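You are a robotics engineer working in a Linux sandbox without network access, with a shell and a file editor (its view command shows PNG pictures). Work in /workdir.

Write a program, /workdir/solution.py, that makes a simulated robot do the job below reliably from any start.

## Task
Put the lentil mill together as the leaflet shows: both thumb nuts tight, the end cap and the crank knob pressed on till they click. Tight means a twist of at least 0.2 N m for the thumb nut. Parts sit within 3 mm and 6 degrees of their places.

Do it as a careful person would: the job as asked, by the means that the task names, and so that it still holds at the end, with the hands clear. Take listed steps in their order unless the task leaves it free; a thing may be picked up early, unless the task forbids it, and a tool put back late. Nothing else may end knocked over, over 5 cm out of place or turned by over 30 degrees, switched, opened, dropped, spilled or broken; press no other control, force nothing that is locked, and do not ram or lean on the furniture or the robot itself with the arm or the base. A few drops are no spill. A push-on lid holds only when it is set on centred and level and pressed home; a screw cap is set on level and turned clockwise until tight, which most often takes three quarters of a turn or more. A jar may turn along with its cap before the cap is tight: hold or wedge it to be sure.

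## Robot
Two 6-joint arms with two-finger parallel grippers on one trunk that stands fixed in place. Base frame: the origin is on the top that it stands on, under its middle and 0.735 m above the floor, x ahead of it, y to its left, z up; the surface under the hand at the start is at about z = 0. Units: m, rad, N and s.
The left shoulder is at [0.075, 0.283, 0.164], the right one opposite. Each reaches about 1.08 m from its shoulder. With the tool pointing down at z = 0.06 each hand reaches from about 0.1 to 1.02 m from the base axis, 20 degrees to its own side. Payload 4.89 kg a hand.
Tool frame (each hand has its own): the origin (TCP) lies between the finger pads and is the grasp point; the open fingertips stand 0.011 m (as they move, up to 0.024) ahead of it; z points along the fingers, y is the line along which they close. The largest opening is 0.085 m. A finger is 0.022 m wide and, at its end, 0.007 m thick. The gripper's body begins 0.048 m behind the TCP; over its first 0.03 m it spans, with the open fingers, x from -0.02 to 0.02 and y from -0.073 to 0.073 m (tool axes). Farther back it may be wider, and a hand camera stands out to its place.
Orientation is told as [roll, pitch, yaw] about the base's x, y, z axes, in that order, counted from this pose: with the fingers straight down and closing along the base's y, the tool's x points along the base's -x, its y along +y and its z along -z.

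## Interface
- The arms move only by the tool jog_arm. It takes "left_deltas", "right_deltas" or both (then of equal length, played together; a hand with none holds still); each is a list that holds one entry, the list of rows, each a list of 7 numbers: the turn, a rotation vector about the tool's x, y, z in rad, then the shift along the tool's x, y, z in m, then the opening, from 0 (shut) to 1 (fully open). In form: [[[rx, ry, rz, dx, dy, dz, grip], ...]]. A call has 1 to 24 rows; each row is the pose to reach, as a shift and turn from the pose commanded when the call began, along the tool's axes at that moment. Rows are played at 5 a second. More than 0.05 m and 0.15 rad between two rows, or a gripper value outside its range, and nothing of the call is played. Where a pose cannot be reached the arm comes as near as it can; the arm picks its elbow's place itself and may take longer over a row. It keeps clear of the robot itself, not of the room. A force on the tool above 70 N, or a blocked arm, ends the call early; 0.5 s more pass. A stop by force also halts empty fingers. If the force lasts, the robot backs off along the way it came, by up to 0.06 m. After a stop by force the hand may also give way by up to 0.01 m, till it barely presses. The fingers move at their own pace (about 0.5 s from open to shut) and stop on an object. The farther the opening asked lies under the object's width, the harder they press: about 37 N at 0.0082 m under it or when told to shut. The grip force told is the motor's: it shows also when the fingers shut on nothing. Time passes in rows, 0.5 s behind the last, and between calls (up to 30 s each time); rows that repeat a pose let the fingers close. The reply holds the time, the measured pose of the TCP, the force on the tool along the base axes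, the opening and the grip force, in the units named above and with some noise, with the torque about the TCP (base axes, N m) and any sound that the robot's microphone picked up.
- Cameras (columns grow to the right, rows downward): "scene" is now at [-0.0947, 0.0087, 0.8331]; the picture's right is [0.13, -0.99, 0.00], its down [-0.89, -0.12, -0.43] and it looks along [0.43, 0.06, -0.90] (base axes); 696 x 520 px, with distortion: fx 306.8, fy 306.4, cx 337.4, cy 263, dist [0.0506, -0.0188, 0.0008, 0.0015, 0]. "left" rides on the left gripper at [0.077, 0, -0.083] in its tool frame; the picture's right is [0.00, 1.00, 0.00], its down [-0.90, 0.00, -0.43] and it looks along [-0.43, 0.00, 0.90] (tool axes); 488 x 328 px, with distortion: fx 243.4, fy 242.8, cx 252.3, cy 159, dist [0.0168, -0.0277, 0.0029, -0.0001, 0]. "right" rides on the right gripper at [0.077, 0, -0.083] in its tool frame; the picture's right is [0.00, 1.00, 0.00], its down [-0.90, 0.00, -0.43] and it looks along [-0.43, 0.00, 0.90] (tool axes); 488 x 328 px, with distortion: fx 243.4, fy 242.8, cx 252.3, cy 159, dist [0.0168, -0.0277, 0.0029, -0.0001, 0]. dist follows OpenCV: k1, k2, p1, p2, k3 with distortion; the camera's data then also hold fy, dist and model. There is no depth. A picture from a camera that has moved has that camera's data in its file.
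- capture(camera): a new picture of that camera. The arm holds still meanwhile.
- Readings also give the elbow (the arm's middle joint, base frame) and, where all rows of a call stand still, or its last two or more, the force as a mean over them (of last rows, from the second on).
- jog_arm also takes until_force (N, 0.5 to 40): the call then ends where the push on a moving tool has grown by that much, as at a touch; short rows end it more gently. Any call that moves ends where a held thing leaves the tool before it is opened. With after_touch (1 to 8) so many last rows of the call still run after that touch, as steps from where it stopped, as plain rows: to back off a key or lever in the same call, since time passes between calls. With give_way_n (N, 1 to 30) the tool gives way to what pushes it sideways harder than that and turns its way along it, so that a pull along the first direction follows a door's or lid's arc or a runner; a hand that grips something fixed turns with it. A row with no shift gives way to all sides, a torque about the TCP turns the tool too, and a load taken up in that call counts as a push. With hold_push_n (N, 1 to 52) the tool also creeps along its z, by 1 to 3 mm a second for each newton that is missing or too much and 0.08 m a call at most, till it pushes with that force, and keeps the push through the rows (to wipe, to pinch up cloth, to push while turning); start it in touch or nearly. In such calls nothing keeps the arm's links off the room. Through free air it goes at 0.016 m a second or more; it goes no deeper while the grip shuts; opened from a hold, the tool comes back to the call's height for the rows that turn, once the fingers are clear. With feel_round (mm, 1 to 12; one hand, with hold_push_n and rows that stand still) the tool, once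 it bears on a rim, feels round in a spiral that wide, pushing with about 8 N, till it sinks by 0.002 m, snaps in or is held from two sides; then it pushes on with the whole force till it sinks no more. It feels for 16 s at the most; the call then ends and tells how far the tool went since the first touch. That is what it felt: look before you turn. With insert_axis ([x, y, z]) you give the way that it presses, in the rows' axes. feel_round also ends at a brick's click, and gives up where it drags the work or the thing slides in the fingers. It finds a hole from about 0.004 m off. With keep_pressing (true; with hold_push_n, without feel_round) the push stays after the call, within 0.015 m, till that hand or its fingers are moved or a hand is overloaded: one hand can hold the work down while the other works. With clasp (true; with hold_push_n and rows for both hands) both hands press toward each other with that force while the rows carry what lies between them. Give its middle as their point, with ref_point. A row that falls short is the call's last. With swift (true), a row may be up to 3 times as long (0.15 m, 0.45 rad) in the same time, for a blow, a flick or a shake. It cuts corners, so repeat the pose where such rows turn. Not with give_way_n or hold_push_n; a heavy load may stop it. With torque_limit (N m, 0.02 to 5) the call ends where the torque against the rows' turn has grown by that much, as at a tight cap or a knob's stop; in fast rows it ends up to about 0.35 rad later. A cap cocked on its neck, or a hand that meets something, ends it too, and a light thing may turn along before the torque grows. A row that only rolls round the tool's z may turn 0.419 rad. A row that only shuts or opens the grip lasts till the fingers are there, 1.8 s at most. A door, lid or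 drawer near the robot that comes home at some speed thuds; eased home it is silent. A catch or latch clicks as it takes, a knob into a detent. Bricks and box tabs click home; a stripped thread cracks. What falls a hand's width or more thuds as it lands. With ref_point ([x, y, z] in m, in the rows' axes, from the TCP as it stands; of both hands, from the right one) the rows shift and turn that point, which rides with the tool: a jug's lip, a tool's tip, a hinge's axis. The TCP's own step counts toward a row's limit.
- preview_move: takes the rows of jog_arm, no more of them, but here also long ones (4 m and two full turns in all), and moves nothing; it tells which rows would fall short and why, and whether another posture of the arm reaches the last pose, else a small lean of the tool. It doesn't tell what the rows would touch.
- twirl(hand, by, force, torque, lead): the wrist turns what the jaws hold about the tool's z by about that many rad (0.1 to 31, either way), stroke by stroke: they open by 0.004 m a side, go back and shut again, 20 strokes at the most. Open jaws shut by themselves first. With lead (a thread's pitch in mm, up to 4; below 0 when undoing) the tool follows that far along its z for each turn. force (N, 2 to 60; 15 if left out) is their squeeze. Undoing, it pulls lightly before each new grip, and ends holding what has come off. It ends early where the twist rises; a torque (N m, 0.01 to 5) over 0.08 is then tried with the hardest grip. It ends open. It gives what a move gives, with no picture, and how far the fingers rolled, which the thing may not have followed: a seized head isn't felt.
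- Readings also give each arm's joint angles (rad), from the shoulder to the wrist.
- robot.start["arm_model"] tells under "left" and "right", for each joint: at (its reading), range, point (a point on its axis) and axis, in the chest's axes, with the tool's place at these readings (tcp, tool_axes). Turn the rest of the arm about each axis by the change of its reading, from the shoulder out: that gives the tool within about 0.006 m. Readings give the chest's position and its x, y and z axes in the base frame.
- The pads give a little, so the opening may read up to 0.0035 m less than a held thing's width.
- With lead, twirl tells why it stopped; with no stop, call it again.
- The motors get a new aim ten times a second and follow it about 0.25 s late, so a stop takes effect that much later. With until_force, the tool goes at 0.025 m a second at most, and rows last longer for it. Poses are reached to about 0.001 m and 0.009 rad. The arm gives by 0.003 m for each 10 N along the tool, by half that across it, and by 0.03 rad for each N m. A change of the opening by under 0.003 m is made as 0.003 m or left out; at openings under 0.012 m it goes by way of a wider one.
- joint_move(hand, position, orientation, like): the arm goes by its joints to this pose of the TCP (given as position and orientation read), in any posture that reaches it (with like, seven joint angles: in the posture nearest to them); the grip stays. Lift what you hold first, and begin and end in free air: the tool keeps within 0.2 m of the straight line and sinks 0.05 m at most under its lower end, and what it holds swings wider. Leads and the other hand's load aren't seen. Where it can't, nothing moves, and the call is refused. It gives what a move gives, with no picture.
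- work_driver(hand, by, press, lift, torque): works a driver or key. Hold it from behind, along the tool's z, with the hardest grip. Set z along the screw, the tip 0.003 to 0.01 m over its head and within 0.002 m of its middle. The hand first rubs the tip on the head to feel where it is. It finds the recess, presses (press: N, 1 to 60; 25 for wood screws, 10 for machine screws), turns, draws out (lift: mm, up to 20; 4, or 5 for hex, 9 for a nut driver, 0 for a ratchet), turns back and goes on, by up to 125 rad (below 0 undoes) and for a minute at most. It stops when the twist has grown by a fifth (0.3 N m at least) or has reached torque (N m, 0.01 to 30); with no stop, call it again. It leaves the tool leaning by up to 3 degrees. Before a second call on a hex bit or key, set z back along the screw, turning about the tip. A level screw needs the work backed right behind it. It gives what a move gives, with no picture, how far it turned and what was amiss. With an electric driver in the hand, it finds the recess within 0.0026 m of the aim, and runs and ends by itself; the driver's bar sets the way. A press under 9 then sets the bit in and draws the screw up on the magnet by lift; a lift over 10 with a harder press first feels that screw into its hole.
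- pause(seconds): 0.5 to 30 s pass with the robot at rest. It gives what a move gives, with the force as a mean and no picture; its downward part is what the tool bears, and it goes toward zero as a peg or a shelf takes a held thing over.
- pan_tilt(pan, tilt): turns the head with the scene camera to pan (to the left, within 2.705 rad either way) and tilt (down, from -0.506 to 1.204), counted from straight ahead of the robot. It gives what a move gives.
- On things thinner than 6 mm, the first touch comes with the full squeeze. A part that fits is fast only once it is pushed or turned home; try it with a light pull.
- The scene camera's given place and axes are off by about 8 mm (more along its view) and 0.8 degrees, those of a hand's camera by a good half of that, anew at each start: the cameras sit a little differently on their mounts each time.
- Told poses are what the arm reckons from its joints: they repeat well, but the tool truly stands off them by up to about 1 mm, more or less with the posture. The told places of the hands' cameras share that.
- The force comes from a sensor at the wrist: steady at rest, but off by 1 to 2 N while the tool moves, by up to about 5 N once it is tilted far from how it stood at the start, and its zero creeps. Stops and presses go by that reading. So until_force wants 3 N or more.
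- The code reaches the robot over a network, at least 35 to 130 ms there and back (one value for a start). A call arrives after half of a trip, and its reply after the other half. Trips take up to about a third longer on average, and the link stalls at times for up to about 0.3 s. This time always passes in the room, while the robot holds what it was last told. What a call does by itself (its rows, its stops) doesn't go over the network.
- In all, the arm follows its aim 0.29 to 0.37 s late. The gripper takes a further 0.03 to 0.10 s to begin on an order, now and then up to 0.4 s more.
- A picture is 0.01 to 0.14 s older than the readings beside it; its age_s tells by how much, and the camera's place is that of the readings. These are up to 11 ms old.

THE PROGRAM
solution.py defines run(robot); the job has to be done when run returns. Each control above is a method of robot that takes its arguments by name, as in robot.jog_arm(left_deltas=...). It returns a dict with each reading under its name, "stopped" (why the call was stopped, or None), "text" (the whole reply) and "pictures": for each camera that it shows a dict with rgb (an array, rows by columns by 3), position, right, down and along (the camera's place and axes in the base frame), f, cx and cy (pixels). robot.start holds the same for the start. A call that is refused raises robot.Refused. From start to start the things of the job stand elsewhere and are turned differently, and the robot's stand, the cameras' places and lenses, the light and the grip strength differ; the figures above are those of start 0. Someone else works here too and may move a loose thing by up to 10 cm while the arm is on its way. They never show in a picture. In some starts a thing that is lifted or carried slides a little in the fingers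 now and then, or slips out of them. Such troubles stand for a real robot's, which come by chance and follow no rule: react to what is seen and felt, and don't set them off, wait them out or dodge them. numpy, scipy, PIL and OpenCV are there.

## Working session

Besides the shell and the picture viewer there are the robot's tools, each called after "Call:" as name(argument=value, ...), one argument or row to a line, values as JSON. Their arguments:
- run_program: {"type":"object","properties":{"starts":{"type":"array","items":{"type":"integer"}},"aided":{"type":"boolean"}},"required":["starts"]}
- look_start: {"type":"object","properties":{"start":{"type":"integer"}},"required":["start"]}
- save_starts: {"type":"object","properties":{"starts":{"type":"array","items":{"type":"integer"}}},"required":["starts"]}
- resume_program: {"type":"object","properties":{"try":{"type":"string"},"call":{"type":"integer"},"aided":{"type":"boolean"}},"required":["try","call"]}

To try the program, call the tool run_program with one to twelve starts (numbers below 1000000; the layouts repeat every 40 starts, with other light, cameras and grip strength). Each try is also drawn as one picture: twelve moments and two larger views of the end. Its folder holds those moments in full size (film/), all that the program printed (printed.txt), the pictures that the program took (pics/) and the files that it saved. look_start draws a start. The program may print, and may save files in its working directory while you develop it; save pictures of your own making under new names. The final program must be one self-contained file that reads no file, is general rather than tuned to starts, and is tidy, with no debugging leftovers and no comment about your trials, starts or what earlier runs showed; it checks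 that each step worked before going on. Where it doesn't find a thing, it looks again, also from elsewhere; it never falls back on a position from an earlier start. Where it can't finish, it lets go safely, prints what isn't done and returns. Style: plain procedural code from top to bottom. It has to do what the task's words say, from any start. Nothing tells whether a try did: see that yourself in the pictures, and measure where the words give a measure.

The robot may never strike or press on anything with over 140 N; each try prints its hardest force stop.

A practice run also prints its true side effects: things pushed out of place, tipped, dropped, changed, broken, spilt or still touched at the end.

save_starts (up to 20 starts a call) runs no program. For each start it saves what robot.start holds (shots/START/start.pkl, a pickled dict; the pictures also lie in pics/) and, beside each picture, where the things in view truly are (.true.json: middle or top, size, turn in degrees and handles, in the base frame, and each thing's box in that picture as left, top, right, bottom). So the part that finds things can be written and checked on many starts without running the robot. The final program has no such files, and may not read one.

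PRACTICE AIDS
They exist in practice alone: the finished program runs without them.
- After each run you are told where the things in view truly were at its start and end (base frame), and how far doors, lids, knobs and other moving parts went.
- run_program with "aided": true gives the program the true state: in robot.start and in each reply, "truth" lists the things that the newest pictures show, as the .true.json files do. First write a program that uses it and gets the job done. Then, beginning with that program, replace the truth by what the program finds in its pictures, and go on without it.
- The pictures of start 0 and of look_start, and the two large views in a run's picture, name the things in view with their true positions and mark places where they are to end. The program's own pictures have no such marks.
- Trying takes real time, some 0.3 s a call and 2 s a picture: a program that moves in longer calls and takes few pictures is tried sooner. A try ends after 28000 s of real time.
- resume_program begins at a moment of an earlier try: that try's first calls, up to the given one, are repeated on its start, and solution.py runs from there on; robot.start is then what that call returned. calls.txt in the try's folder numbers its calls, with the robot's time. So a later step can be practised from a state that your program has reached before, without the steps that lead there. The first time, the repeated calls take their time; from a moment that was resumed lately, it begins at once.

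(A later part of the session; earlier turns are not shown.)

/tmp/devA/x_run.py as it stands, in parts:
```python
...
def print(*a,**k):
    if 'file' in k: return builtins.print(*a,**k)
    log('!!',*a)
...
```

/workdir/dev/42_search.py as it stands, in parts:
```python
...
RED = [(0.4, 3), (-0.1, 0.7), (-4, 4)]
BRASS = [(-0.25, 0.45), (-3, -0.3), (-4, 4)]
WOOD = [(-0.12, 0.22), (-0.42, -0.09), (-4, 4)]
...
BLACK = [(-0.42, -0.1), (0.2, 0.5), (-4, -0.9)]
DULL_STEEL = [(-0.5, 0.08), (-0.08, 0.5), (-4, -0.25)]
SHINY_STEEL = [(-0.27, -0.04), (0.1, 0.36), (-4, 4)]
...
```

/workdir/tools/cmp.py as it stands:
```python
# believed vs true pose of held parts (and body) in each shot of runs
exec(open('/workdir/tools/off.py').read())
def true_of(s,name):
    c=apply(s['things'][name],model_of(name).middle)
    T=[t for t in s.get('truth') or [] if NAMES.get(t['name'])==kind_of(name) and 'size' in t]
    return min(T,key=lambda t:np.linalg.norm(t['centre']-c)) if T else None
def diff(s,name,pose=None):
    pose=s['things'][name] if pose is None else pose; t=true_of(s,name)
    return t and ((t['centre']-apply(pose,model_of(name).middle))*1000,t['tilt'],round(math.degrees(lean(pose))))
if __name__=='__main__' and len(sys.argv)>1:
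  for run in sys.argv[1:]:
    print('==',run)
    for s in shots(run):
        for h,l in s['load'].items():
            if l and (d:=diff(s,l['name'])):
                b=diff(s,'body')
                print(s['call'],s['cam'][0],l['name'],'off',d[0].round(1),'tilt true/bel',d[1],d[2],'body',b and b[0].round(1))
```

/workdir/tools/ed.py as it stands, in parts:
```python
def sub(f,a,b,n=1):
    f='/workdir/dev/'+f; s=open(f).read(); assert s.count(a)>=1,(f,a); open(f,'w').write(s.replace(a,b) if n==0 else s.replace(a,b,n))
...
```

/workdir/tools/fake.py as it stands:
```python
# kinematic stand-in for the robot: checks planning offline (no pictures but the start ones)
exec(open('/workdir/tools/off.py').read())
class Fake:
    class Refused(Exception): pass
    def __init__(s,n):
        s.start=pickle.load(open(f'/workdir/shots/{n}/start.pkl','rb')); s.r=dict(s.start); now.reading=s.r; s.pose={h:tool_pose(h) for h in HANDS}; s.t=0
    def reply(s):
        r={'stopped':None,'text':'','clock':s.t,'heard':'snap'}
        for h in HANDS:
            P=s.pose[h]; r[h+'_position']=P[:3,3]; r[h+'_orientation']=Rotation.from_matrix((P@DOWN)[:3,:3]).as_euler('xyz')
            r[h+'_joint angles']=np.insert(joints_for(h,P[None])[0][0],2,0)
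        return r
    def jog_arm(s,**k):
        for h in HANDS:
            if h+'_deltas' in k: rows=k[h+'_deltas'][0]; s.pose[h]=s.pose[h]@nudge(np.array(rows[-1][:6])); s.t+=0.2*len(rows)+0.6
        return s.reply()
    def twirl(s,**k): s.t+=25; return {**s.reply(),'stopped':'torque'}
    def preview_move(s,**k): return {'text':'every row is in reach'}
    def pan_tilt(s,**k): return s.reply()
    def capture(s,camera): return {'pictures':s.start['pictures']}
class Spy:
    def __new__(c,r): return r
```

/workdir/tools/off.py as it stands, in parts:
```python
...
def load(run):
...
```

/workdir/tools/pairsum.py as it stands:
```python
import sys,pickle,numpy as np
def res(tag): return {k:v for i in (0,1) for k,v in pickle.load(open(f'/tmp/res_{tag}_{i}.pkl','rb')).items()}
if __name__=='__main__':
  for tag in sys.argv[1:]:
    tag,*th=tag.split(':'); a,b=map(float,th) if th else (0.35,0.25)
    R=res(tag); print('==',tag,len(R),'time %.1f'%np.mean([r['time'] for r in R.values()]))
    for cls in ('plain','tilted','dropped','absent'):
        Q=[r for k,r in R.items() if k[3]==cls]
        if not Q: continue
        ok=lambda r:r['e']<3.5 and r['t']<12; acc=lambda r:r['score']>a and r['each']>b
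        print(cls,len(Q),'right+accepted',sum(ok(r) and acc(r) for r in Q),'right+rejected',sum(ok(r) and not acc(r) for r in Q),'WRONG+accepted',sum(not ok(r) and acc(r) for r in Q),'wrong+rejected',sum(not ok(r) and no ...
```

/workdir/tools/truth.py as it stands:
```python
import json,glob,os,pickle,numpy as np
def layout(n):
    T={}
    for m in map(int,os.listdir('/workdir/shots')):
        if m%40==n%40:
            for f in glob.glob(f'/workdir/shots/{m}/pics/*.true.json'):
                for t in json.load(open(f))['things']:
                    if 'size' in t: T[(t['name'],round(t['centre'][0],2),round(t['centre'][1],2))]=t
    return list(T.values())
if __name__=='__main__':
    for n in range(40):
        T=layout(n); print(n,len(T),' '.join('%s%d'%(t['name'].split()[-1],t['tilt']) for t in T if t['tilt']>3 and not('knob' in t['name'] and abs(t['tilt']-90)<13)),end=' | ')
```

```bash
cd /workdir && cat dev/70_steps.py; cat tools/two.sh tools/plan.py | head -80
```

```text
# ---------------------------------------------------------------------------------------------
# Fitting parts to the mill
# ---------------------------------------------------------------------------------------------

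# How far above its seat a part is clear of the mill, and how far above it the fingers let go.
CLEAR = {"spindle": 0.05, "cone": 0.116, "ring": 0.124, "hopper": 0.098, "nut": 0.03, "sleeve": 0.055,
         "crank": 0.045, "knob": 0.035, "cap": 0.032}
LET_GO = {"cone": 0.005, "nut": 0.0065}
HUB = SEATS["crank"] @ shift(z=0.006)


def dipped(angle):
    """The move, in the body's frame, of the crank as its far end dips."""
    return HUB @ turn("y", angle) @ inverse(HUB)


def seat_of(name):
    """Where a part ends up in the body's frame; the crank hangs a little on the spindle."""
    return dipped(0.07) @ SEATS[name] if name in ("crank", "knob") else SEATS[name]


def mill_seen(view):
    """The pose of the mill in a view; as it was if too little shows. Notes when it is not there."""
    body = now.things["body"]
    if len(outline(view, "body", inverse(camera_pose(view)) @ body)) < 50:
        return body
    fits = [refine("body", body, [view], [0.002, 0.002, 0.01, 0.003, 0.003, 0.001], reaches)
            for reaches in ((5, 3, 2, 1.5), (16, 6, 4, 3, 2, 1.5))]
    pose, share = fits[1] if fits[1][1] > fits[0][1] + 0.03 else fits[0]
    log("mill", share, step_between(body, pose) * 1000)
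    if share < 0.25:
        now.mill_lost = True
        raise Failed("the mill is no longer where it was")
    return pose


def study_mill(view):
    move_mill(mill_seen(view))


def find_mill():
    clear_hands()
    spot_body()
    views = body_views(next(hands_for(middle_of("body"))))
    pose, share = refine("body", now.things["body"], views, [1e-4, 1e-4, 0.03, 0.01, 0.01, 0.002],
                         (20, 10, 6, 4, 3, 2, 1.5))
    if share < 0.35:
        raise Failed("the mill is not to be found")
    move_mill(pose)
    now.mill_lost = False


def load_seen(hand, views, tilting):
    """The pose at which the part in a hand shows best, and its share there.

    It may have slid between the pads, most readily downward, and if tilting is set also turned.
    """
    load, tool = now.load[hand], tool_pose(hand)
    pads = tool @ shift(z=fingertip(load.width) - 0.006) @ turn("y", math.atan2(-tool[2, 0], -tool[2, 2]))
    local = inverse(pads) @ now.things[load.name]
    spread = [0.01, 0.1, 0.02, 0.002, 0.001, 0.003] if tilting else [0.01, 0.01, 0.01, 0.0004, 0.001, 0.003]
    far = max(0.009, np.ptp(model_of(load.name).corners[:, 2]) / 5)
    fits = []
    for angle, drop in itertools.product((0, -0.12, 0.12, -0.3, 0.3) if tilting else [0], np.arange(0, far, 0.004)):
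        pose, share = refine(load.name, pads @ nudge([0, angle, 0, 0, 0, drop]) @ local, views, spread,
                             (6, 4, 3, 2, 1.5), pads)
        slide = step_between(pads, pose @ inverse(local))
        fits.append((pose, share - 0.3 * abs(slide[1]) - 0.07 * np.linalg.norm(slide[3:]) / far))
    pose, share = max(fits, key=lambda fit: fit[1])
    log("load", load.name, len(views), tilting, share, step_between(pads, pose @ inverse(local)) * 1000)
    return pose, share


def note_hold(hand, pose):
    load = now.load[hand]
    load.in_hand, now.things[load.name] = inverse(tool_pose(hand)) @ pose, pose


def watch(hand):
    """Finds how the part lies in a hand with the help of the other hand's camera, and gives the views."""
    load, other = now.load[hand], other_hand(hand)
    views, closing = [take_view(hand)], tool_pose(hand)[:3, 1]
    aside = 0.75 if model_of(load.name).radius > 0.03 else 0.3
    own = apart_from(views, middle_of(load.name))
    study_mill(views[0])
    if view := look_at(other, middle_of(load.name), [0.18, 0.22, 0.26, 0.3, 0.36], [0.9, 1.15, 1.4],
                       lambda ways, joints: 3 * np.abs(np.abs(ways @ closing) - aside) + own(ways, joints)):
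        view.told = now.things["body"] @ inverse(mill_seen(view)) @ view.told
        views.append(view)
        park(other)
    level, tilted = (load_seen(hand, views, tilting) for tilting in (False, True))
    pose, share = tilted if tilted[1] > level[1] + 0.03 else level
    if share < 0.2:
        raise Failed(f"the {load.name} is not to be seen in the fingers")
    note_hold(hand, pose)
    if load.name == "spindle" and len(views) == 2:
        other_way = refine("spindle", upended("spindle", pose), views, [0.01, 0.01, 0.1, 0.001, 0.001, 0.003])[0]
        if outline_share("spindle", other_way, views) > outline_share("spindle", pose, views):
            note_hold(hand, other_way)
            raise Failed("the spindle is upside down")
    return views


def hover(hand, pose):
    """Carries a part to a pose in the body's frame, and makes sure of the mill and of the hold there."""
    travel(hand, carrying(hand, now.things["body"] @ pose))
    view = take_view(hand)
    study_mill(view)
    level, tilted = (load_seen(hand, [view], tilting) for tilting in (False, True))
    if level[1] < 0.28 or tilted[1] > level[1] + 0.1 or now.load[hand].name in now.dropped & {"spindle"}:
        return watch(hand)
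    note_hold(hand, level[0])
    return [view]


def crank_seen(views):
    """The pose of the crank in the body's frame as the views show it, and its share there."""
    body = now.things["body"]
    fits = [refine("crank", body @ turn("z", angle) @ seat_of("crank"), views,
                   [0.015, 0.015, 0.1, 0.0007, 0.0007, 0.0007], pivot=body @ HUB) for angle in np.arange(-5, 6) * 0.11]
    shown = np.array([sum(shown_share("crank", pose, view) for view in views) for pose, _ in fits])
    swings = np.array([heading(inverse(now.things["crank"]) @ pose) for pose, _ in fits])
    shares = np.array([share for _, share in fits]) * np.sqrt(shown / max(0.4, shown.max())) - 0.25 * np.abs(swings)
    pose, share = fits[shares.argmax()][0], shares.max()
    log("crank", share, step_between(body @ seat_of("crank"), pose) * 1000)
    return inverse(body) @ pose, share


def offset_for(name, views):
    """How far the place for the knob or the cap is off, in the body's frame, as the crank stands in the views."""
    if name in ("knob", "cap"):
        crank, share = crank_seen(views)
        if share > 0.25:
            note_seated("crank", crank)
        crank = inverse(now.things["body"]) @ now.things["crank"]
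        if name == "knob":
            return crank @ inverse(seat_of("crank"))
        return shift(*apply(crank, [0, 0, 0.006])[:2])
    return np.eye(4)


def slide_in(hand, seat, way_out, views):
    """Moves a part to a seat from a shift away, both in the body's frame, and feels about where it sticks.

    Gives the seat as it turned out to lie.
    """
    load, axis = now.load[hand], unit(way_out[:3, 3])
    slack = 0.003 if kind_of(load.name) == "nut" else 0.004
    lattice = np.array(list(itertools.product(range(-3, 4), repeat=2))) @ [[1, 0], [0.5, 0.866]] * 0.0009
    sides = np.linalg.svd(axis[None])[2][1:]
    feints = [shift(*step @ sides) for step in sorted(lattice, key=np.linalg.norm)[1:31]]
    if load.name in ("cone", "crank"):
        twists = turn("z", np.radians([8, -8, 16, -16, 25, -25, 4, -4, 30]))
        feints = [*twists[:2], *feints[:6], *twists[2:], *feints[6:18]]

    def tool_at(feint, height):
        return carrying(hand, now.things["body"] @ shift(*axis * height) @ feint @ goal)

    def short_by():
        return (inverse(now.things["body"]) @ now.things[load.name] - goal)[:3, 3] @ axis

    def push(feint, height):
        log("off", step_between(now.aim[hand], tool_pose(hand)) * 1000)
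        feel_to(hand, tool_at(feint, height), 5, 0.002)
        log("push", load.name, short_by() * 1000, force_on(hand))
        return short_by() < max(slack, height + 0.005)

    goal = offset_for(load.name, views) @ seat
    if hand_gap(tool_at(np.eye(4), 0)[None], load.width, [load.name])[0] < -0.002:
        raise Failed(f"the {load.name} has slid too far in the fingers")
    if arm_gap(hand, np.array([tool_at(np.eye(4), 0), tool_at(way_out, 0)])).min() < -0.008:
        raise Failed(f"the arm has no room to fit the {load.name}")
    go_straight(hand, tool_at(np.eye(4), way_out[:3, 3] @ axis), 0.5)
    load.way_out = now.aim[hand]
    if push(np.eye(4), -0.004):
        return goal
    jog(hand, [tool_at(np.eye(4), short_by() + 0.003)])
    goal = offset_for(load.name, watch(hand)) @ seat
    stuck = max(0.0, short_by() - 0.003)
    for feint in [np.eye(4), *feints]:
        go_straight(hand, tool_at(feint, stuck + 0.003), 0.5)
        if push(feint, max(-0.004, stuck - 0.009)) and (stuck < 0.005 or push(shift(*feint[:3, 3]), -0.004)):
            return shift(*feint[:3, 3]) @ goal
        if short_by() < stuck - 0.004:
            stuck = short_by()
        jog(hand, [tool_at(feint, stuck + 0.003)])
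    raise Failed(f"the {load.name} does not go in")


def note_seated(name, seat):
    now.things[name] = now.things["body"] @ seat
    if name not in now.seated:
        now.seated.append(name)


def is_at(name, seat, hand=None):
    """Whether pictures show a part at a seat, which is then noted: first that of the hand as it stands, then more."""
    known, views = now.things.get(name), []
    now.things[name] = now.things["body"] @ seat
    try:
        for number in range(3):
            views.append(take_view(hand) if hand and not number else close_up(name, views))
            study_mill(views[-1])
            swing = turn("z", heading(crank_seen(views[-1:])[0])) if name == "crank" else offset_for(name, views[-1:])
            place = now.things["body"] @ swing @ seat
            pose, share = refine(name, place, views[-1:], [0.02, 0.02, 0.04, 0.001, 0.001, 0.002])
            miss = step_between(place, pose)
            log("at", name, share, miss * 1000)
            is_near = np.abs(miss[3:]).max() < 0.003 and math.hypot(*miss[:2]) < 0.1
            if is_near and share > 0.32 + 50 * np.linalg.norm(miss[3:]):
                note_seated(name, swing @ seat)
                known = now.things[name]
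                return True
            if share < 0.15 and not hand:
                break
        if name in now.seated:
            now.seated.remove(name)
        return False
    finally:
        now.things.pop(name)
        if known is not None:
            now.things[name] = known


def leave_on(hand, seat):
    """Lets go of a part on the mill and checks that it sits there."""
    name = now.load[hand].name
    back_off(hand, now.load[hand].width)
    if not is_at(name, seat, hand):
        raise Failed(f"the {name} does not sit in its place")


def start_drawer():
    """Sets the drawer half way into its slot."""
    half_in = shift(y=-0.045) @ SEATS["drawer"]
    if now.attempt and is_at("drawer", shift(y=0.003) @ half_in):
        return
    for name in loose_parts():
        if name != "drawer" and in_front_of_slot(middle_of(name)[None], model_of(name).radius)[0]:
            set_aside(name, inspect(name))
    moves = np.array([shift(y=-0.016), shift(y=-0.052), shift(0, -0.06, 0.02)])
    hand, goal = fetch("drawer", shift(z=0.002) @ half_in, moves)
    views = hover(hand, moves[-1] @ goal)
    go_straight(hand, carrying(hand, now.things["body"] @ shift(z=0.002) @ moves[1] @ goal), 0.5)
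    feel_to(hand, shift(z=-0.008) @ now.aim[hand], 3, 0.0008)
    goal[2, 3] = (inverse(now.things["body"]) @ now.things["drawer"])[2, 3] + 0.0008
    log("plate", goal[2, 3] * 1000, force_on(hand))
    slide_in(hand, goal, moves[1], views)
    leave_on(hand, shift(y=0.003) @ half_in)


def push_drawer():
    """Pushes the drawer home by its knob with the side of the shut fingers."""
    body = now.things["body"]
    knob = apply(inverse(body) @ now.things["drawer"], [0, -0.0256, 0.024])
    start, home = knob[1] - 0.019, -0.05 - 0.0256 - 0.011
    pushers = [shift(z=knob[2]) @ turn("y", slant) @ turn("z", way) @ DOWN @ shift(z=0.009 - fingertip(0))
               for slant in np.radians([0, 20, -20, 40, -40]) for way in (math.pi / 2, -math.pi / 2)]
    strokes = [[body @ shift(y=y) @ pusher for y in (start, home + 0.004)] for pusher in pushers]
    made = push_with_fingers("drawer", strokes)
    if made is None:
        raise Failed("neither hand can get at the drawer")
    left_out = home - start - made @ body[:3, 1]
    log("drawer left out", left_out * 1000)
    note_seated("drawer", shift(y=-left_out * (left_out > 0.0045)) @ SEATS["drawer"])
    if left_out > 0.0045:
        raise Failed("the drawer is not shut")


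def put_on(name):
    """Sets a part on the mill from above."""
    kind = kind_of(name)
    seat = shift(z=LET_GO["nut"]) @ seat_of(name) if kind == "nut" else seat_of(name)
    if now.attempt and is_at(name, seat):
        return
    above = LET_GO.get(kind, 0.0)
    moves = np.array([shift(z=share * (CLEAR[kind] - above)) for share in (0.3, 1)])
    hand, goal = fetch(name, shift(z=above) @ SEATS[name], moves)
    views = hover(hand, moves[-1] @ goal)
    slide_in(hand, shift(z=0.003 * (name == "cone")) @ goal, moves[-1], views)
    jog(hand, [shift(z=0.0005) @ now.aim[hand]])
    leave_on(hand, seat)


def roll(hand, angle, sink=0.0, **options):
    """Turns the tool about its own axis while it sinks; tells whether a limit ended that."""
    count = math.ceil(abs(angle) / 0.4)
    return play(hand, np.arange(1, count + 1)[:, None] / count * [0, 0, angle, 0, 0, sink], **options)


def spin_of(hand):
    """How far the wrist is rolled about the tool's axis."""
    return joint_angles(hand)[5] * (1 if hand == "right" else -1)


def twist_tight(hand):
    """Twirls the nut in the fingers; tells whether the twist rose well over the 0.2 N m that make it tight."""
    stopped = record(now.robot.twirl(hand=hand, by=20, force=15, torque=0.3, lead=1.0))["stopped"] or ""
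    reached = re.search(r"([\d.]+) N m", stopped)
    return "torque asked" in stopped or (reached is not None and float(reached[1]) > 0.25)


def tighten(name):
    """Runs a nut down its stud with long strokes of the wrist, then twists it tight."""
    width, turns = MODELS["nut"].grips[0].width, turn("z", np.radians(np.arange(0, 360, 10)))
    grip_pose = SEATS[name] @ shift(z=0.0175 + fingertip(width)) @ DOWN
    for hand in hands_for(middle_of(name)):
        poses = now.things["body"] @ grip_pose @ turns
        spins = joints_for(hand, poses)[0][:, 5]
        if arm_gap(hand, poses[np.abs(spins) < 2.8]).min() > 0:
            break
    else:
        raise Failed(f"neither hand can turn the {name}")
    grip_pose = grip_pose @ turns[np.abs(spins - np.clip(joint_angles(hand)[5], -2.0, 2.0)).argmin()]
    approach(hand, now.things["body"] @ grip_pose, width)
    study_mill(take_view(hand))
    close_in(hand, name, now.things["body"] @ grip_pose, width)
    try:
        turned, feed = 0.0, 0.001
        while turned < 32 and not now.attempt:
            angle = min(33 - turned, 2.7 - spin_of(hand))
            turned += angle
            stiff = roll(hand, angle, feed + angle / (2 * math.pi) * MM, torque_limit=0.15)
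            set_grip(hand, width + 0.009)
            roll(hand, (-2.7 if turned < 32 and not stiff else 0.0) - spin_of(hand), -feed)
            set_grip(hand, width - 0.007)
            feed = 0.0
            if stiff:
                break
        log("turned", turned)
        tight = any(twist_tight(hand) for _ in range(3))
    finally:
        now.aim[hand] = tool_pose(hand)
        back_off(hand, width)
    if not tight or not is_at(name, SEATS[name], hand):
        raise Failed(f"the {name} is not tight")


def press_on(name):
    """Presses the knob or the cap on till it clicks. Under the knob the crank dips, and the hand goes along."""
    if name in now.seated:
        return
    moves = np.array([shift(z=0.3 * CLEAR[name]), *[dipped(0.27)] * (name == "knob"), shift(z=CLEAR[name])])
    hand, goal = fetch(name, seat_of(name), moves)
    views = hover(hand, moves[-1] @ goal)
    now.heard = ""
    goal = slide_in(hand, goal @ shift(z=0.002), shift(*goal[:3, 2] * (CLEAR[name] - 0.002)), views)
    body, rest = now.things["body"], now.aim[hand]
    pose, path, unloaded = inverse(body) @ now.things[name], [rest], force_on(hand)
    while "snap" not in now.heard and len(path) < 26:
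        push = (force_on(hand) - unloaded)[2]
        if push > 30 or (push < 2 and len(path) > 7):
            break
        dips = name == "knob" and len(path) < 14
        pose = dipped(0.02) @ pose @ shift(z=-0.0005) if dips else pose @ shift(z=-0.0012)
        path.append(carrying(hand, body @ pose))
        jog(hand, straight(path[-2], path[-1], 0.001)[1:])
        log("press", name, force_on(hand) - unloaded, step_between(body @ goal, now.things[name]) * 1000, now.heard)
    jog(hand, [*path[::-2], rest])
    if "snap" not in now.heard:
        raise Failed(f"the {name} did not click")
    note_seated(name, goal @ shift(z=-0.002))
    back_off(hand, now.load[hand].width)


def point_crank():
    """Turns the crank by its knob till it points along the body, as on the leaflet."""
    for _ in range(3):
        views = [close_up("crank")]
        views.append(close_up("crank", views))
        study_mill(views[-1])
        crank, share = crank_seen(views)
        if share < 0.25:
            raise Failed("the crank is not to be seen")
        note_seated("crank", crank)
        note_seated("knob", crank @ inverse(SEATS["crank"]) @ SEATS["knob"])
        if abs(heading(crank)) < 0.025:
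            return
        body = now.things["body"]
        swing = body @ turn("z", -heading(crank)) @ inverse(body)
        for hand in hands_for(middle_of("knob")):
            holds = holds_on(hand, "knob", now.things["knob"])
            if grasp := choose_grasp(hand, "knob", holds, (swing @ now.things["knob"])[None], []):
                approach(hand, now.things["knob"] @ grasp.tool, grasp.width)
                close_in(hand, "knob", now.things["knob"] @ grasp.tool, grasp.width)
                feel_to(hand, swing @ now.aim[hand], 10)
                back_off(hand, grasp.width)
                now.things["crank"] = swing @ now.things["crank"]
                break
    raise Failed("the crank does not stay along the body")


# ---------------------------------------------------------------------------------------------
# The job
# ---------------------------------------------------------------------------------------------

def empty_hands():
    for hand in HANDS:
        now.aim[hand] = tool_pose(hand)
        if load := now.load[hand]:
            set_grip(hand, 0.0)
            if is_empty(hand):
                now.dropped.add(load.name)
                back_off(hand, load.width)
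            else:
                put_back(hand)


def title(step, *names):
    return " ".join([step.__name__.replace("_", " "), *names])


def persist(step, *arguments):
    """Tries a step till it works, a few times at most; tells whether it did."""
    now.bumps = 0
    for now.attempt in range(8):
        try:
            empty_hands()
            if now.mill_lost:
                find_mill()
            step(*arguments)
            return True
        except (Failed, now.robot.Refused, LookupError, ValueError, cv2.error) as trouble:
            print(f"{title(step, *arguments)}: {trouble}")
    return False


STEPS = [(survey,), (start_drawer,), (push_drawer,), (put_on, "spindle"), (put_on, "cone"), (put_on, "ring"),
         (put_on, "hopper"), (put_on, "nut 1"), (tighten, "nut 1"), (put_on, "nut 2"), (tighten, "nut 2"),
         (put_on, "sleeve"), (put_on, "crank"), (press_on, "knob"), (press_on, "cap"), (point_crank,)]


def begin(robot):
    vars(now).update(
        robot=robot, reading=dict(robot.start), heard="", chance=np.random.default_rng(0), attempt=0, bumps=0,
        opening=dict.fromkeys(HANDS, FULL_OPENING), load=dict.fromkeys(HANDS), parked=set(), things={}, seated=[],
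        missed=[], dropped=set(), trail={}, laid=[], tint=dict.fromkeys((*HANDS, "scene"), (0, 0)),
        table_middle=0.0, surveyed=False, mill_lost=False)
    now.aim = {hand: tool_pose(hand) for hand in HANDS}
    glare = {hand: (robot.start["pictures"][hand]["rgb"].min(axis=2) > 245).mean() for hand in HANDS}
    now.blind = [hand for hand in HANDS if glare[hand] > max(0.25, glare[other_hand(hand)])]


def run(robot):
    begin(robot)
    for number, step in enumerate(STEPS):
        if not persist(*step):
            print("Not done:", ", ".join(title(*left) for left in STEPS[number:]))
            break
    now.mill_lost = False
    persist(clear_hands)
#!/bin/bash
export MALLOC_MMAP_THRESHOLD_=1000000000 MALLOC_TRIM_THRESHOLD_=1000000000 OMP_NUM_THREADS=1 OPENBLAS_NUM_THREADS=1; cd /workdir; f=$1; shift
python3 $f 0 "$@" > /tmp/a.txt 2>&1 & python3 $f 1 "$@" > /tmp/b.txt 2>&1; wait; cat /tmp/a.txt /tmp/b.txt
# whole job with a kinematic robot and perfect perception
exec(open('/workdir/tools/fake.py').read())
from truth import layout
def world(n):
    T=layout(n)
    for run in glob.glob(f'/workdir/runs/0*_start{n}'):
        if run[14:17] in('009','010','024','025'):
            S=shots(run[14:]) if os.path.exists(run+'/shots.pks') else pickle.load(open(run+'/shots.pkl','rb')) if os.path.exists(run+'/shots.pkl') else []
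            T+=[t for s in S[:15] for t in s.get('truth') or [] if 'size' in t]
    W={}; rng=np.random.default_rng(n); U=[]
    for t in sorted(T,key=lambda t:('board' not in t['name'],-t['centre'][1])):
        if any(u['name']==t['name'] and np.linalg.norm(np.subtract(u['centre'],t['centre']))<0.02 for u in U): continue
        U.append(t); k=NAMES[t['name']]; name=k if k not in('nut','board') else k+(' 2' if k+' 1' in W else ' 1'); c=np.array(t['centre']); yaw=np.radians(t['yaw']); d=rng.uniform(0,6.28)
        if k=='board': c[2]=0.005
        if 3<t['tilt']<60:
            e=[(np.abs(apply(inverse(W[b]),c))[:2]-[.135,.15],W[b]) for b in W if 'board' in b]
            if e:
                o,B=min(e,key=lambda e:abs(e[0].max())); a=o.argmax(); v=B[:3,a]*np.sign(apply(inverse(B),c)[a]); d=math.atan2(v[1],v[0])
        W[name]=shift(*c)@turn('z',d)@turn('y',np.radians(t['tilt']))@turn('z',yaw-d)@shift(*-MODELS[k].middle)
    if 'spindle' not in W and 'board 1' in W: W['spindle']=W['board 1']@shift(.08,0,.01)
    W['holder']=shift(*W['spindle'][:2,3],0.01)
    return W
if os.path.exists('/workdir/tools/worlds.pkl'): WORLDS=pickle.load(open('/workdir/tools/worlds.pkl','rb'))
else: WORLDS={n:world(n) for n in range(40)}; pickle.dump(WORLDS,open('/workdir/tools/worlds.pkl','wb'))
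def take_view(c): L['pics']+=1; return SimpleNamespace(told=tool_pose(c)@CAMERA,camera=c)
def best_fit(name,*a,**k):
    P=now.things[name]
    if min(abs(lean(P)-lean(r)) for r in model_of(name).rests)>0.3 and name in L['moved']: P=nearest_rest(name,P) if name=='hopper' else shift(*P[:2,3])@turn('z',heading(P)); P=min((shift(z=f-apply(P,model_of(name).corners)[:,2].min())@P for f in(0,.01)),key=lambda q:abs(hovering(name,q)))
    low=apply(P,model_of(name).corners)[:,2].min()
    return shift(z=0.0034 if name in L['moved'] and (low<-0.002 or 0.005<low<0.008) else 0)@P,0.7
likeness=lambda *a:0.7; settled=lambda n,p,v:(p,0.7); refine=lambda n,p,*a,**k:(p,0.7); shows=lambda v,p:np.ones(1); is_empty=lambda h:False; close_in=lambda h,n,g,w:(go_straight(h,g),set_grip(h,0.0)); mill_seen=lambda v:now.things["body"]
crank_seen=lambda v:(seat_of("crank"),.7); _is_at=is_at; is_at=lambda n,s,h=None: bool(h) and _is_at(n,s,h)
def log(*a):
    if a[0]=='aside': L['moved'].append(a[1]); print('[%s %s %d>%d]'%(a[1],a[2][0],math.degrees(a[4]),math.degrees(a[5])),end=' ')
    if a[0]=='pregrasp' and a[-1]>4.5: print('(%s %.1f)'%(a[1],a[-1]),end=' ')
_print=print
def job(n):
    global L; L={'pics':0,'moved':[]}; t0=time.time()
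    init(Fake(n)); now.things=dict(WORLDS[n]); now.surveyed=True; now.mount={c:np.eye(4) for c in('left','right','scene')}
    nap=[t for m in os.listdir('/workdir/shots') if int(m)%40==n for f in glob.glob(f'/workdir/shots/{m}/pics/*.true.json') for t in json.load(open(f))['things'] if t['name']=='napkin']
    now.table_middle=(nap[0]['centre'][1]+0.594 if nap else round(now.things['leaflet'][1,3]/0.05)*0.05)-0.01
    print(n,end=': '); persist(clear_hands)
    for step in STEPS[1:]:
        name=step[1] if len(step)>1 else 'drawer' if 'drawer' in step[0].__name__ else 'knob'
        if name not in now.things or name in('knob','cap') and 'crank' not in now.things: print('-'+name,end=' '); continue
        if not persist(*step): print('FAILED',end=' '); break
    persist(clear_hands); print('%dp %.0f/%.0fs'%(L['pics'],now.robot.t,time.time()-t0),flush=True)
import json
if len(sys.argv)>1:
    for n in ([int(a) for a in sys.argv[2:]] or list(range(40)))[int(sys.argv[1])::2]: job(n)
```

```bash
cd /workdir && cat /tmp/a.txt /tmp/b.txt | tail -30 | cut -c1-220; pkill -f resurvey.py; sleep 1; (timeout 400 tools/two.sh tools/plan.py 0 1 4 8 14 26 30 34 2>&1 | cut -c1-250)
```

```text
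033_start12 56s -nut 2(0.31)
033_start17 48s
033_start23 69s knob(0.37 e0 t0)
033_start26 48s
033_start31 46s
033_start33 75s
035_start41 117s
035_start43 159s
035_start46 140s
033_start16 53s -nut 2(0.23)
033_start22 47s
033_start25 46s
033_start29 60s cone(0.35 e3 t3)
033_start32 49s knob(0.45 e11 t10)
033_start35 59s sleeve(0.41 e1 t7) knob(0.41 e0 t1)
035_start42 114s
035_start45 189s sleeve(0.37 e1 t2) knob(0.43 e1 t3)
0: tighten nut 1: the nut 1 is not tight
tighten nut 1: the nut 1 is not tight
tighten nut 1: the nut 1 is not tight
tighten nut 1: the nut 1 is not tight
tighten nut 1: the nut 1 is not tight
tighten nut 1: the nut 1 is not tight
tighten nut 1: the nut 1 is not tight
tighten nut 1: the nut 1 is not tight
FAILED 38p 1029/60s
4: tighten nut 1: the nut 1 is not tight
tighten nut 1: the nut 1 is not tight
tighten nut 1: the nut 1 is not tight
tighten nut 1: the nut 1 is not tight
tighten nut 1: the nut 1 is not tight
tighten nut 1: the nut 1 is not tight
tighten nut 1: the nut 1 is not tight
tighten nut 1: the nut 1 is not tight
FAILED 38p 1041/25s
14: tighten nut 1: the nut 1 is not tight
tighten nut 1: the nut 1 is not tight
tighten nut 1: the nut 1 is not tight
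tighten nut 1: the nut 1 is not tight
tighten nut 1: the nut 1 is not tight
tighten nut 1: the nut 1 is not tight
tighten nut 1: the nut 1 is not tight
tighten nut 1: the nut 1 is not tight
FAILED 38p 1023/31s
30: [cone l 0>0] [nut 1 r 0>0] tighten nut 1: the nut 1 is not tight
tighten nut 1: the nut 1 is not tight
tighten nut 1: the nut 1 is not tight
tighten nut 1: the nut 1 is not tight
tighten nut 1: the nut 1 is not tight
tighten nut 1: the nut 1 is not tight
tighten nut 1: the nut 1 is not tight
tighten nut 1: the nut 1 is not tight
FAILED 44p 1096/38s
1: tighten nut 1: the nut 1 is not tight
tighten nut 1: the nut 1 is not tight
tighten nut 1: the nut 1 is not tight
tighten nut 1: the nut 1 is not tight
tighten nut 1: the nut 1 is not tight
tighten nut 1: the nut 1 is not tight
tighten nut 1: the nut 1 is not tight
tighten nut 1: the nut 1 is not tight
FAILED 38p 1038/60s
8: tighten nut 1: the nut 1 is not tight
tighten nut 1: the nut 1 is not tight
tighten nut 1: the nut 1 is not tight
tighten nut 1: the nut 1 is not tight
tighten nut 1: the nut 1 is not tight
tighten nut 1: the nut 1 is not tight
tighten nut 1: the nut 1 is not tight
tighten nut 1: the nut 1 is not tight
FAILED 38p 1039/31s
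26: start drawer: 'crank'
start drawer: 'knob'
tighten nut 1: the nut 1 is not tight
tighten nut 1: the nut 1 is not tight
tighten nut 1: the nut 1 is not tight
tighten nut 1: the nut 1 is not tight
tighten nut 1: the nut 1 is not tight
tighten nut 1: the nut 1 is not tight
tighten nut 1: the nut 1 is not tight
tighten nut 1: the nut 1 is not tight
FAILED 40p 1030/29s
34: tighten nut 1: the nut 1 is not tight
tighten nut 1: the nut 1 is not tight
tighten nut 1: the nut 1 is not tight
tighten nut 1: the nut 1 is not tight
tighten nut 1: the nut 1 is not tight
tighten nut 1: the nut 1 is not tight
tighten nut 1: the nut 1 is not tight
tighten nut 1: the nut 1 is not tight
FAILED 38p 1007/27s
```

```bash
cd /workdir && cat dev/42_search.py
```

```text
# ---------------------------------------------------------------------------------------------
# Searching pictures for things
# ---------------------------------------------------------------------------------------------

DIRECTIONS = 8
UNSEEN = 0.2

# The colours of things, as the ranges of three logarithms: how much redder and how much bluer than
# the table they are, and how much brighter than what lies round them.
RED = [(0.4, 3), (-0.1, 0.7), (-4, 4)]
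BRASS = [(-0.25, 0.45), (-3, -0.3), (-4, 4)]
WOOD = [(-0.12, 0.22), (-0.42, -0.09), (-4, 4)]
WHITE = [(-0.28, -0.08), (0.17, 0.4), (-0.5, 4)]
BLACK = [(-0.42, -0.1), (0.2, 0.5), (-4, -0.9)]
DULL_STEEL = [(-0.5, 0.08), (-0.08, 0.5), (-4, -0.25)]
SHINY_STEEL = [(-0.27, -0.04), (0.1, 0.36), (-4, 4)]
GREY = [(-0.3, -0.11), (0.17, 0.4), (-4, 4)]
GREEN = [(-3, -0.27), (-0.3, 0.18), (-0.8, 4)]
COLOURS = {"hopper": [RED], "nut": [BRASS], "sleeve": [BRASS], "drawer": [WOOD], "knob": [WOOD], "cap": [WHITE],
           "crank": [BLACK], "spindle": [SHINY_STEEL], "cone": [DULL_STEEL, SHINY_STEEL],
           "ring": [DULL_STEEL, SHINY_STEEL], "stripe": [GREEN], "linen": [GREY]}


def colour_map(view, kind):
    """How well each pixel has the colour of a kind of thing, from 0 to 1."""
    if kind not in view.matches:
        red, green, blue = np.moveaxis(np.log(cv2.blur(view.colour, (3, 3)) + 8), -1, 0)
        around = cv2.resize(cv2.medianBlur(view.colour[::4, ::4, 1].astype(np.uint8), 27), tuple(view.size))
        if kind == "crank":
            around = np.maximum(around, 0.8 * np.percentile(around, 75))
        hues = np.dstack([red - green, blue - green, green - np.log(around + 8.0)]) - [*now.tint[view.camera], 0]
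        misses = [((np.maximum(0, np.maximum(low - hues, hues - high)) / [0.05, 0.05, 0.12]) ** 2).sum(axis=2)
                  for low, high in map(np.transpose, COLOURS.get(kind, [[(-9, 9)] * 3]))]
        view.matches[kind] = np.exp(-np.min(misses, axis=0)).astype(np.float32)
        if kind == "spindle":
            view.matches[kind][rims(view)] *= 0.15
        if kind in ("cap", "spindle", "cone", "ring"):
            view.matches[kind][cloth(view)] *= 0.1
    return view.matches[kind]


def cloth(view):
    """A mask of the grey that joins on to green stripes: a napkin, whose folds look much like small parts."""
    stripes, linen = ((colour_map(view, kind) > 0.6) & (view.colour[..., 1] > 30) for kind in ("stripe", "linen"))
    stripes &= cv2.blur(stripes.astype(np.float32), (15, 15)) > 0.08
    return ndimage.binary_dilation(stripes, np.ones((3, 3)), 36, stripes | linen)


def rims(view):
    """A mask of the mill's plate and of the edges of table and boards, which look much like a lying spindle."""
    whole, mask = MODELS["board"].solids[0], silhouette(view, MODELS["body"].solids[:1], now.things["body"])
    for board in boards():
        outer, top = (silhouette(view, [solid], now.things[board]).astype(np.uint8) for solid in (whole, whole[4:]))
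        mask |= cv2.dilate(outer, np.ones((5, 5))) > cv2.erode(top, np.ones((5, 5)))
    edges = [block(x, x + 100, y - 20, y + 20, 0, 1) * MM
             for x in range(-100, 800, 100) for y in np.array([-0.5, 0.5]) * TABLE_WIDTH / MM]
    return mask | silhouette(view, edges, shift(y=now.table_middle))


def silhouette(view, solids, pose):
    """A mask of the pixels that convex solids at a pose cover."""
    mask = np.zeros(view.colour.shape[:2], np.uint8)
    for corners in solids:
        points = apply(inverse(camera_pose(view)) @ pose, corners)
        points = (points[:, None] + (points[None] - points[:, None]) / 2).reshape(-1, 3) if len(points) < 9 else points
        points = points[points[:, 2] > 0.01]
        if len(points) > 2:
            cv2.fillConvexPoly(mask, cv2.convexHull(to_pixels(view, points).round().astype(np.int32)), 1)
    return mask > 0


def covered(view, names):
    """A mask of the pixels that show the robot or one of the named things."""
    coarse = np.stack(np.meshgrid(*(np.arange(1.5, size, 4) for size in view.size)), axis=-1)
    lines = sight_lines(view, coarse.reshape(-1, 2))
    reach = view.told[2, 3] / np.maximum(0.3, -lines @ view.told[2, :3])
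    mask = behind_robot(view, lines * reach[:, None]).reshape(coarse.shape[:2]).astype(np.uint8)
    mask = cv2.resize(mask, tuple(view.size), interpolation=cv2.INTER_NEAREST)
    for name in names:
        mask |= silhouette(view, model_of(name).solids, now.things[name])
    return cv2.dilate(mask, np.ones((3, 3))) > 0


def clue_maps(view, kind, level, hidden):
    """Maps (0 to 255) of the picture shrunk by level: one for each direction of edges, then the colour's."""
    def shrunk(image):
        height, width = np.array(image.shape[:2]) // level
        return cv2.resize(image[:height * level, :width * level], (width, height), interpolation=cv2.INTER_AREA)

    slopes = shading(shrunk(view.colour))
    maps = np.array([edge_strength(*slopes, math.cos(angle), math.sin(angle))[0]
                     for angle in np.arange(DIRECTIONS) * math.pi / DIRECTIONS] + [shrunk(colour_map(view, kind))])
    maps[:, shrunk(hidden.astype(np.float32)) > 0.3] = UNSEEN
    return (255 * maps).astype(np.uint8)


def edge_direction(runs):
    """Which of the edge maps holds edges that run like these."""
    return np.round(np.arctan2(-runs[..., 0], runs[..., 1]) / math.pi * DIRECTIONS).astype(int) % DIRECTIONS


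@functools.cache
def templates(kind, slant, distance, tipped):
    """A thing in each of its rests and turns, as an eye above the x axis sees it at this slant.

    Gives the poses, the upright ones about the thing's middle, and for each the points and tangents
    of its outline and some points inside it.
    Tipped adds poses in which it leans against something.
    """
    shape = MODELS[kind]
    rests = list(shape.rests)
    if tipped and shape.symmetry >= 6:
        rests += list(turn("y", np.radians([20, 40, 60, 105, 150])))
    elif tipped:
        rests += [turn(axis, angle) for axis in "xy" for angle in (-0.45, 0.45)]
    eye = distance * np.array([math.sin(slant), 0, math.cos(slant)])
    poses = []
    for rest in rests:
        count = 48 if shape.radius > 0.03 else 24
        turns = np.arange(max(1, count // shape.symmetry) if abs(rest[2, 2]) > 0.999 else count) * 2 * math.pi / count
        rest = shift(*-apply(rest, shape.middle)) @ rest
        rise = -apply(rest, shape.corners)[:, 2].min() - shape.middle[2]
        poses += list(shift(*eye * rise / eye[2]) @ turn("z", turns) @ rest)
    points, tangents = [], []
    for pose in poses:
        shown = facing(shape, apply(inverse(pose), eye))
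        runs = shape.tangents[shown] @ pose[:3, :3].T
        lengths = np.cumsum(np.linalg.norm(np.cross(runs, eye), axis=1) * shape.lengths[shown])
        chosen = np.searchsorted(lengths, (np.arange(48) + 0.5) / 48 * lengths[-1])
        points.append(apply(pose, shape.points[shown[chosen]]))
        tangents.append(runs[chosen])
    return tuple(map(np.array, (poses, points, tangents, [apply(pose, shape.inside) for pose in poses])))


def merit(edges, colour):
    """How well a thing suits, from the shares of its outline and of its area that look right."""
    return edges * np.minimum(1, 0.15 + 1.2 * colour)


def search(kind, view, hidden, wanted, tipped=False, floor=0.0, count=4):
    """The upright poses, and the others, at which a kind of thing suits a picture best, with their scores.

    The picture is gone through tile by tile; wanted(point) tells where the thing's middle may be,
    and floor at about what height it rests.
    """
    shape, camera = MODELS[kind], camera_pose(view)
    eye, height = camera[:3, 3], floor + shape.middle[2] + 0.005
    usual = (eye[2] - height) / max(0.5, -camera[2, 2])
    grain = min(shape.radius / 16, np.ptp(shape.corners, axis=0).min() / 9)
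    level = int(np.clip(round(view.focal[0] * grain / usual), 1, 6))
    tile = int(np.clip(1.2 * usual / shape.middle[2], 6, 16))
    margin = 64
    maps = np.pad(clue_maps(view, kind, level, hidden), ((0, 0), (margin,) * 2, (margin,) * 2),
                  constant_values=round(255 * UNSEEN))
    windows = np.lib.stride_tricks.sliding_window_view(maps, (tile, tile), axis=(1, 2))
    coloured = ndimage.maximum_filter(ndimage.uniform_filter(maps[-1], 3), tile + 12) > 128

    def spot(pixel, z=height):
        line = camera[:3, :3] @ sight_lines(view, (np.array([pixel], float) + 0.5) * level - 0.5)[0]
        return eye + line * (z - eye[2]) / min(line[2], -0.3)

    def mean_over(layer, pixels):
        column, row = np.moveaxis(((pixels + 0.5) / level - 0.5).round().astype(int) - tile // 2 + margin, -1, 0)
        values = windows[layer, np.clip(row, 0, windows.shape[1] - 1), np.clip(column, 0, windows.shape[2] - 1)]
        return values.sum(axis=1, dtype=np.uint16).reshape(len(pixels), -1) / np.float32(255 * pixels.shape[1])

    found = [[], []]
    for corner in itertools.product(*(range(0, size // level, tile) for size in view.size)):
        centre = np.array(corner) + tile // 2
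        if not coloured[centre[1] + margin, centre[0] + margin]:
            continue
        if not (wanted(point := spot(centre)) or wanted(spot(centre, floor + 0.01))):
            continue
        back = eye - point
        frame = shift(*point) @ turn("z", math.atan2(back[1], back[0]))
        slant = round(math.acos(unit(back)[2]) / 0.2) * 0.2
        poses, points, tangents, inside = templates(kind, slant, round(usual, 1), tipped)
        local = inverse(camera) @ frame
        pixels = to_pixels(view, apply(local, points))
        runs = to_pixels(view, apply(local, points + MM * tangents)) - pixels
        scores = merit(mean_over(edge_direction(runs), pixels), mean_over(-1, to_pixels(view, apply(local, inside))))
        upright = poses[:, 2, 2] > 0.999
        for group, members in zip(found, (np.flatnonzero(upright), np.flatnonzero(~upright))):
            for k in members[np.argsort(-scores[members].max(axis=1))[:4]]:
                step = divmod(scores[k].argmax(), tile)[::-1]
                group.append((scores[k].max(), np.add(corner, step), frame @ poses[k], point))
    best = [[], []]
    for group, kept in zip(found, best):
        for score, pixel, pose, point in sorted(group, key=lambda entry: -entry[0])[:100]:
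            pose = shift(*spot(pixel) - point) @ pose
            if len(kept) < count and not any(is_same(kind, pose, other) for other, _ in kept):
                kept.append((pose, score))
    return best


def is_same(kind, pose, other, slack=0.008, angle=0.5):
    """Whether two poses of a thing are nearly one, as far as its symmetry lets them be told apart."""
    shape = MODELS[kind]
    if np.linalg.norm(apply(pose, shape.middle) - apply(other, shape.middle)) > slack:
        return False
    traces = (alike(kind, pose)[:, :3, :3] * other[:3, :3]).sum(axis=(1, 2))
    return traces.max() > 1 + 2 * math.cos(angle)
```

```bash
cd /workdir && grep -n "twirl" tools/fake.py; grep -h -i "twirl" runs/03[345]_start*/calls.txt | sed 's/^[0-9 .]*//' | sed 's/[0-9]\+\.[0-9]\+ s//' | cut -c1-260 | sed 's/hand=[a-z]*//' | sort | uniq -c | sort -rn | head -12; grep -h -o "twist.*" runs/03[345]_start*/log.txt | sort | uniq -c | sort -rn | head
```

```text
17:    def twirl(s,**k): s.t+=25; return {**s.reply(),'stopped':'torque'}
     66 s twirl
      7 twist at the wrist rose to the torque asked for None 6.144
      4 twist at the wrist rose to the torque asked for None 6.109
      3 twist at the wrist rose to the torque asked for None 6.161
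      3 twist at the wrist rose to the torque asked for None 6.126
      3 twist at the wrist rose to the torque asked for None 4.311
      3 twist at the wrist rose to the torque asked for None 3.997
      3 twist at the wrist rose to the torque asked for None 3.892
      2 twist at the wrist rose to the torque asked for None 6.196
      2 twist at the wrist rose to the torque asked for None 4.433
      2 twist at the wrist rose to the torque asked for None 4.328
```

```bash
cd /workdir && sed -i "s/'stopped':'torque'}/'stopped':'the twist at the wrist rose to the torque asked for'}/" tools/fake.py && (timeout 500 tools/two.sh tools/plan.py 0 1 8 14 30 34 2>&1 | cut -c1-250); cat tools/pairs.py tools/pairdiff.py
```

```text
0: [knob l 102>79] 62p 694/107s
/workdir/dev/30_move.py:39: UserWarning: Gimbal lock detected. Setting third angle to zero since it is not possible to uniquely determine all angles.
  stopped = record(now.robot.jog_arm(**deltas(hand, steps), **options))["stopped"]
8: 59p 670/52s
30: [cone l 0>0] [nut 1 r 0>0] 65p 728/55s
/workdir/dev/30_move.py:39: UserWarning: Gimbal lock detected. Setting third angle to zero since it is not possible to uniquely determine all angles.
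  stopped = record(now.robot.jog_arm(**deltas(hand, steps), **options))["stopped"]
1: [cap r 134>90] 62p 715/108s
14: [sleeve r 90>90] 62p 674/66s
34: 59p 620/46s
# two.sh tools/pairs.py TAG "classes" "kinds|all" [devdir] ; results in /tmp/res_TAG_k.pkl
import sys; A_=sys.argv[1:]; sys.argv=sys.argv[:1]
src=open('/workdir/tools/off.py').read()
if len(A_)>4: src=src.replace('/workdir/dev/[0-9]',A_[4]+'/[0-9]')
exec(src); exec(open('/workdir/tools/cmp.py').read().split('\n',2)[2])
log=lambda *a:None
P=[r for r in pickle.load(open('/tmp/pairs.pkl','rb')) if (r[3] in A_[2].split() or f"{r[0]}:{r[1]}" in A_[2].split()) and (A_[3]=='all' or kind_of(r[2]) in A_[3].split())][int(A_[0])::2]
R={}
for run,b,na,cls,sa,sb in P:
    V=[state(sa)]; t0=time.time(); p=now.things[na]
    for k in range(2):
        if k: V.append(state(sb)); now.dropped={na} if cls!='plain' and cls!='tilted' else set()
        now.things[na]=p; c=middle_of(na); q,sc=fit_near(na,V) if "fit_near" in globals() else best_fit(na,V,lambda q:np.linalg.norm(q-c)<0.05,True,[p]); p=q
        if not k: sc1=sc
    each=min(likeness(na,p,[v]) for v in V)
    p=settled(na,p,V)[0]; e,tt,tb=diff(sb,na,p) or (np.ones(3)*999,0,0)
    if model_of(na).reversible: tt,tb=min(tt,180-tt),min(tb,180-tb)
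    R[run,b,na,cls]=dict(first=sc1,score=sc,each=each,e=np.linalg.norm(e),t=abs(tt-tb),tilt=tt,time=time.time()-t0,pose=p)
pickle.dump(R,open(f'/tmp/res_{A_[1]}_{A_[0]}.pkl','wb'))
import sys; sys.path.insert(0,'/workdir/tools')
from pairsum import res
O,N=res(sys.argv[1]),res(sys.argv[2])
for k in N:
    o,n=O.get(k,N[k]),N[k]
    ok=n['e']<3.5 and n['t']<12; acc=n['score']>.35 and n['each']>.25
    if len(sys.argv)>3 or ok!=acc or (k[3]!='absent' and not ok): print(*k,'old %.2f %.2f e%.0f t%d'%(o['score'],o['each'],o['e'],o['t']),'new %.2f %.2f e%.0f t%d'%(n['score'],n['each'],n['e'],n['t']),'tilt',n['tilt'],'%.0fs'%n['time'])
```

```bash
cd /workdir && tools/two.sh tools/pairs.py d0 "plain tilted dropped absent odd" drawer; python3 - <<'E'
exec(open('tools/ed.py').read())
sub('42_search.py','''WHITE = [''','''PALE_WOOD = [(-0.15, 0.1), (-0.2, 0.1), (0.15, 4)]
WHITE = [''')
sub('42_search.py','''COLOURS = {"hopper": [RED], "nut": [BRASS], "sleeve": [BRASS], "drawer": [WOOD], "knob": [WOOD], "cap": [WHITE],
           "crank": [BLACK], "spindle": [SHINY_STEEL], "cone": [DULL_STEEL, SHINY_STEEL],''','''COLOURS = {"hopper": [RED], "nut": [BRASS], "sleeve": [BRASS], "drawer": [WOOD, PALE_WOOD], "knob": [WOOD],
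           "cap": [WHITE], "crank": [BLACK], "spindle": [SHINY_STEEL], "cone": [DULL_STEEL, SHINY_STEEL],''')
E
python3 -c "
import pickle,collections
print(collections.Counter((r[3]) for r in pickle.load(open('/tmp/pairs.pkl','rb')) if r[2]=='drawer'))"; tools/two.sh tools/pairs.py d1 "plain tilted dropped absent odd" drawer; python3 tools/pairdiff.py d0 d1 all | cut -c1-150
```

```text
Counter({'dropped': 50, 'tilted': 13, 'plain': 11})
Still running in the background as job /tmp/bash_jobs.1000/f899a3dfdb7c (pid 13800).
```

```bash
cd /workdir; ps aux | grep pairs.py | head -4; cat /tmp/bash_jobs.1000/f899a3dfdb7c/stdout | tail -80
```

```text
agent    13812  0.0  0.1   5260  4136 ?        S    23:26   0:00 /bin/bash tools/two.sh tools/pairs.py d1 plain tilted dropped absent odd drawer
agent    13966  0.0  0.0   4324  2664 ?        S    23:34   0:00 grep pairs.py
Counter({'dropped': 50, 'tilted': 13, 'plain': 11})
```

```bash
cd /workdir && cat /tmp/bash_jobs.1000/f899a3dfdb7c/stdout | awk '{ if ($6!=$11 && ($6-$11>0.05 || $11-$6>0.05)) print }' | tail -30; python3 - <<'E'
import sys; sys.path.insert(0,'/workdir/tools')
from pairsum import res
for t in('d0','d1'):
    R=res(t); print(t,len(R),sum(n['e']<3.5 and n['t']<12 and n['score']>.35 and n['each']>.25 for n in R.values()),'false',sum(not(n['e']<3.5 and n['t']<12) and n['score']>.35 and n['each']>.25 for n in R.values()))
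E
```

```text
Counter({'dropped': 50, 'tilted': 13, 'plain': 11})
032_start0 43 drawer tilted old 0.70 0.47 e1 t1 new 0.79 0.68 e1 t1 tilt 12 12s
032_start4 43 drawer plain old 0.76 0.71 e1 t0 new 0.81 0.74 e1 t0 tilt 0 10s
032_start9 76 drawer dropped old 0.56 0.32 e1 t0 new 0.74 0.63 e1 t0 tilt 0 10s
033_start23 44 drawer plain old 0.62 0.42 e1 t0 new 0.80 0.72 e1 t0 tilt 0 9s
034_start0 47 drawer tilted old 0.70 0.49 e1 t1 new 0.80 0.69 e1 t1 tilt 12 11s
034_start10 100 drawer dropped old 0.27 0.20 e1 t0 new 0.63 0.53 e1 t0 tilt 176 13s
034_start39 97 drawer dropped old 0.43 0.29 e0 t0 new 0.54 0.50 e0 t0 tilt 0 17s
034_start9 76 drawer dropped old 0.59 0.40 e1 t0 new 0.80 0.75 e1 t0 tilt 0 9s
032_start34 78 drawer dropped old 0.66 0.41 e1 t0 new 0.76 0.58 e1 t0 tilt 0 13s
032_start9 73 drawer dropped old 0.55 0.31 e1 t0 new 0.74 0.63 e1 t0 tilt 0 14s
032_start9 79 drawer dropped old 0.57 0.34 e1 t0 new 0.74 0.63 e1 t0 tilt 0 9s
034_start10 98 drawer dropped old 0.39 0.18 e1 t0 new 0.62 0.51 e1 t0 tilt 176 10s
034_start10 102 drawer dropped old 0.30 0.26 e1 t0 new 0.63 0.58 e1 t0 tilt 176 9s
034_start36 164 drawer dropped old 0.60 0.34 e1 t0 new 0.76 0.66 e1 t0 tilt 0 11s
034_start39 69 drawer plain old 0.48 0.28 e1 t0 new 0.70 0.65 e1 t0 tilt 0 8s
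034_start4 78 drawer dropped old 0.68 0.40 e1 t0 new 0.78 0.78 e1 t0 tilt 7 10s
d0 74 71 false 0
d1 74 74 false 0
```

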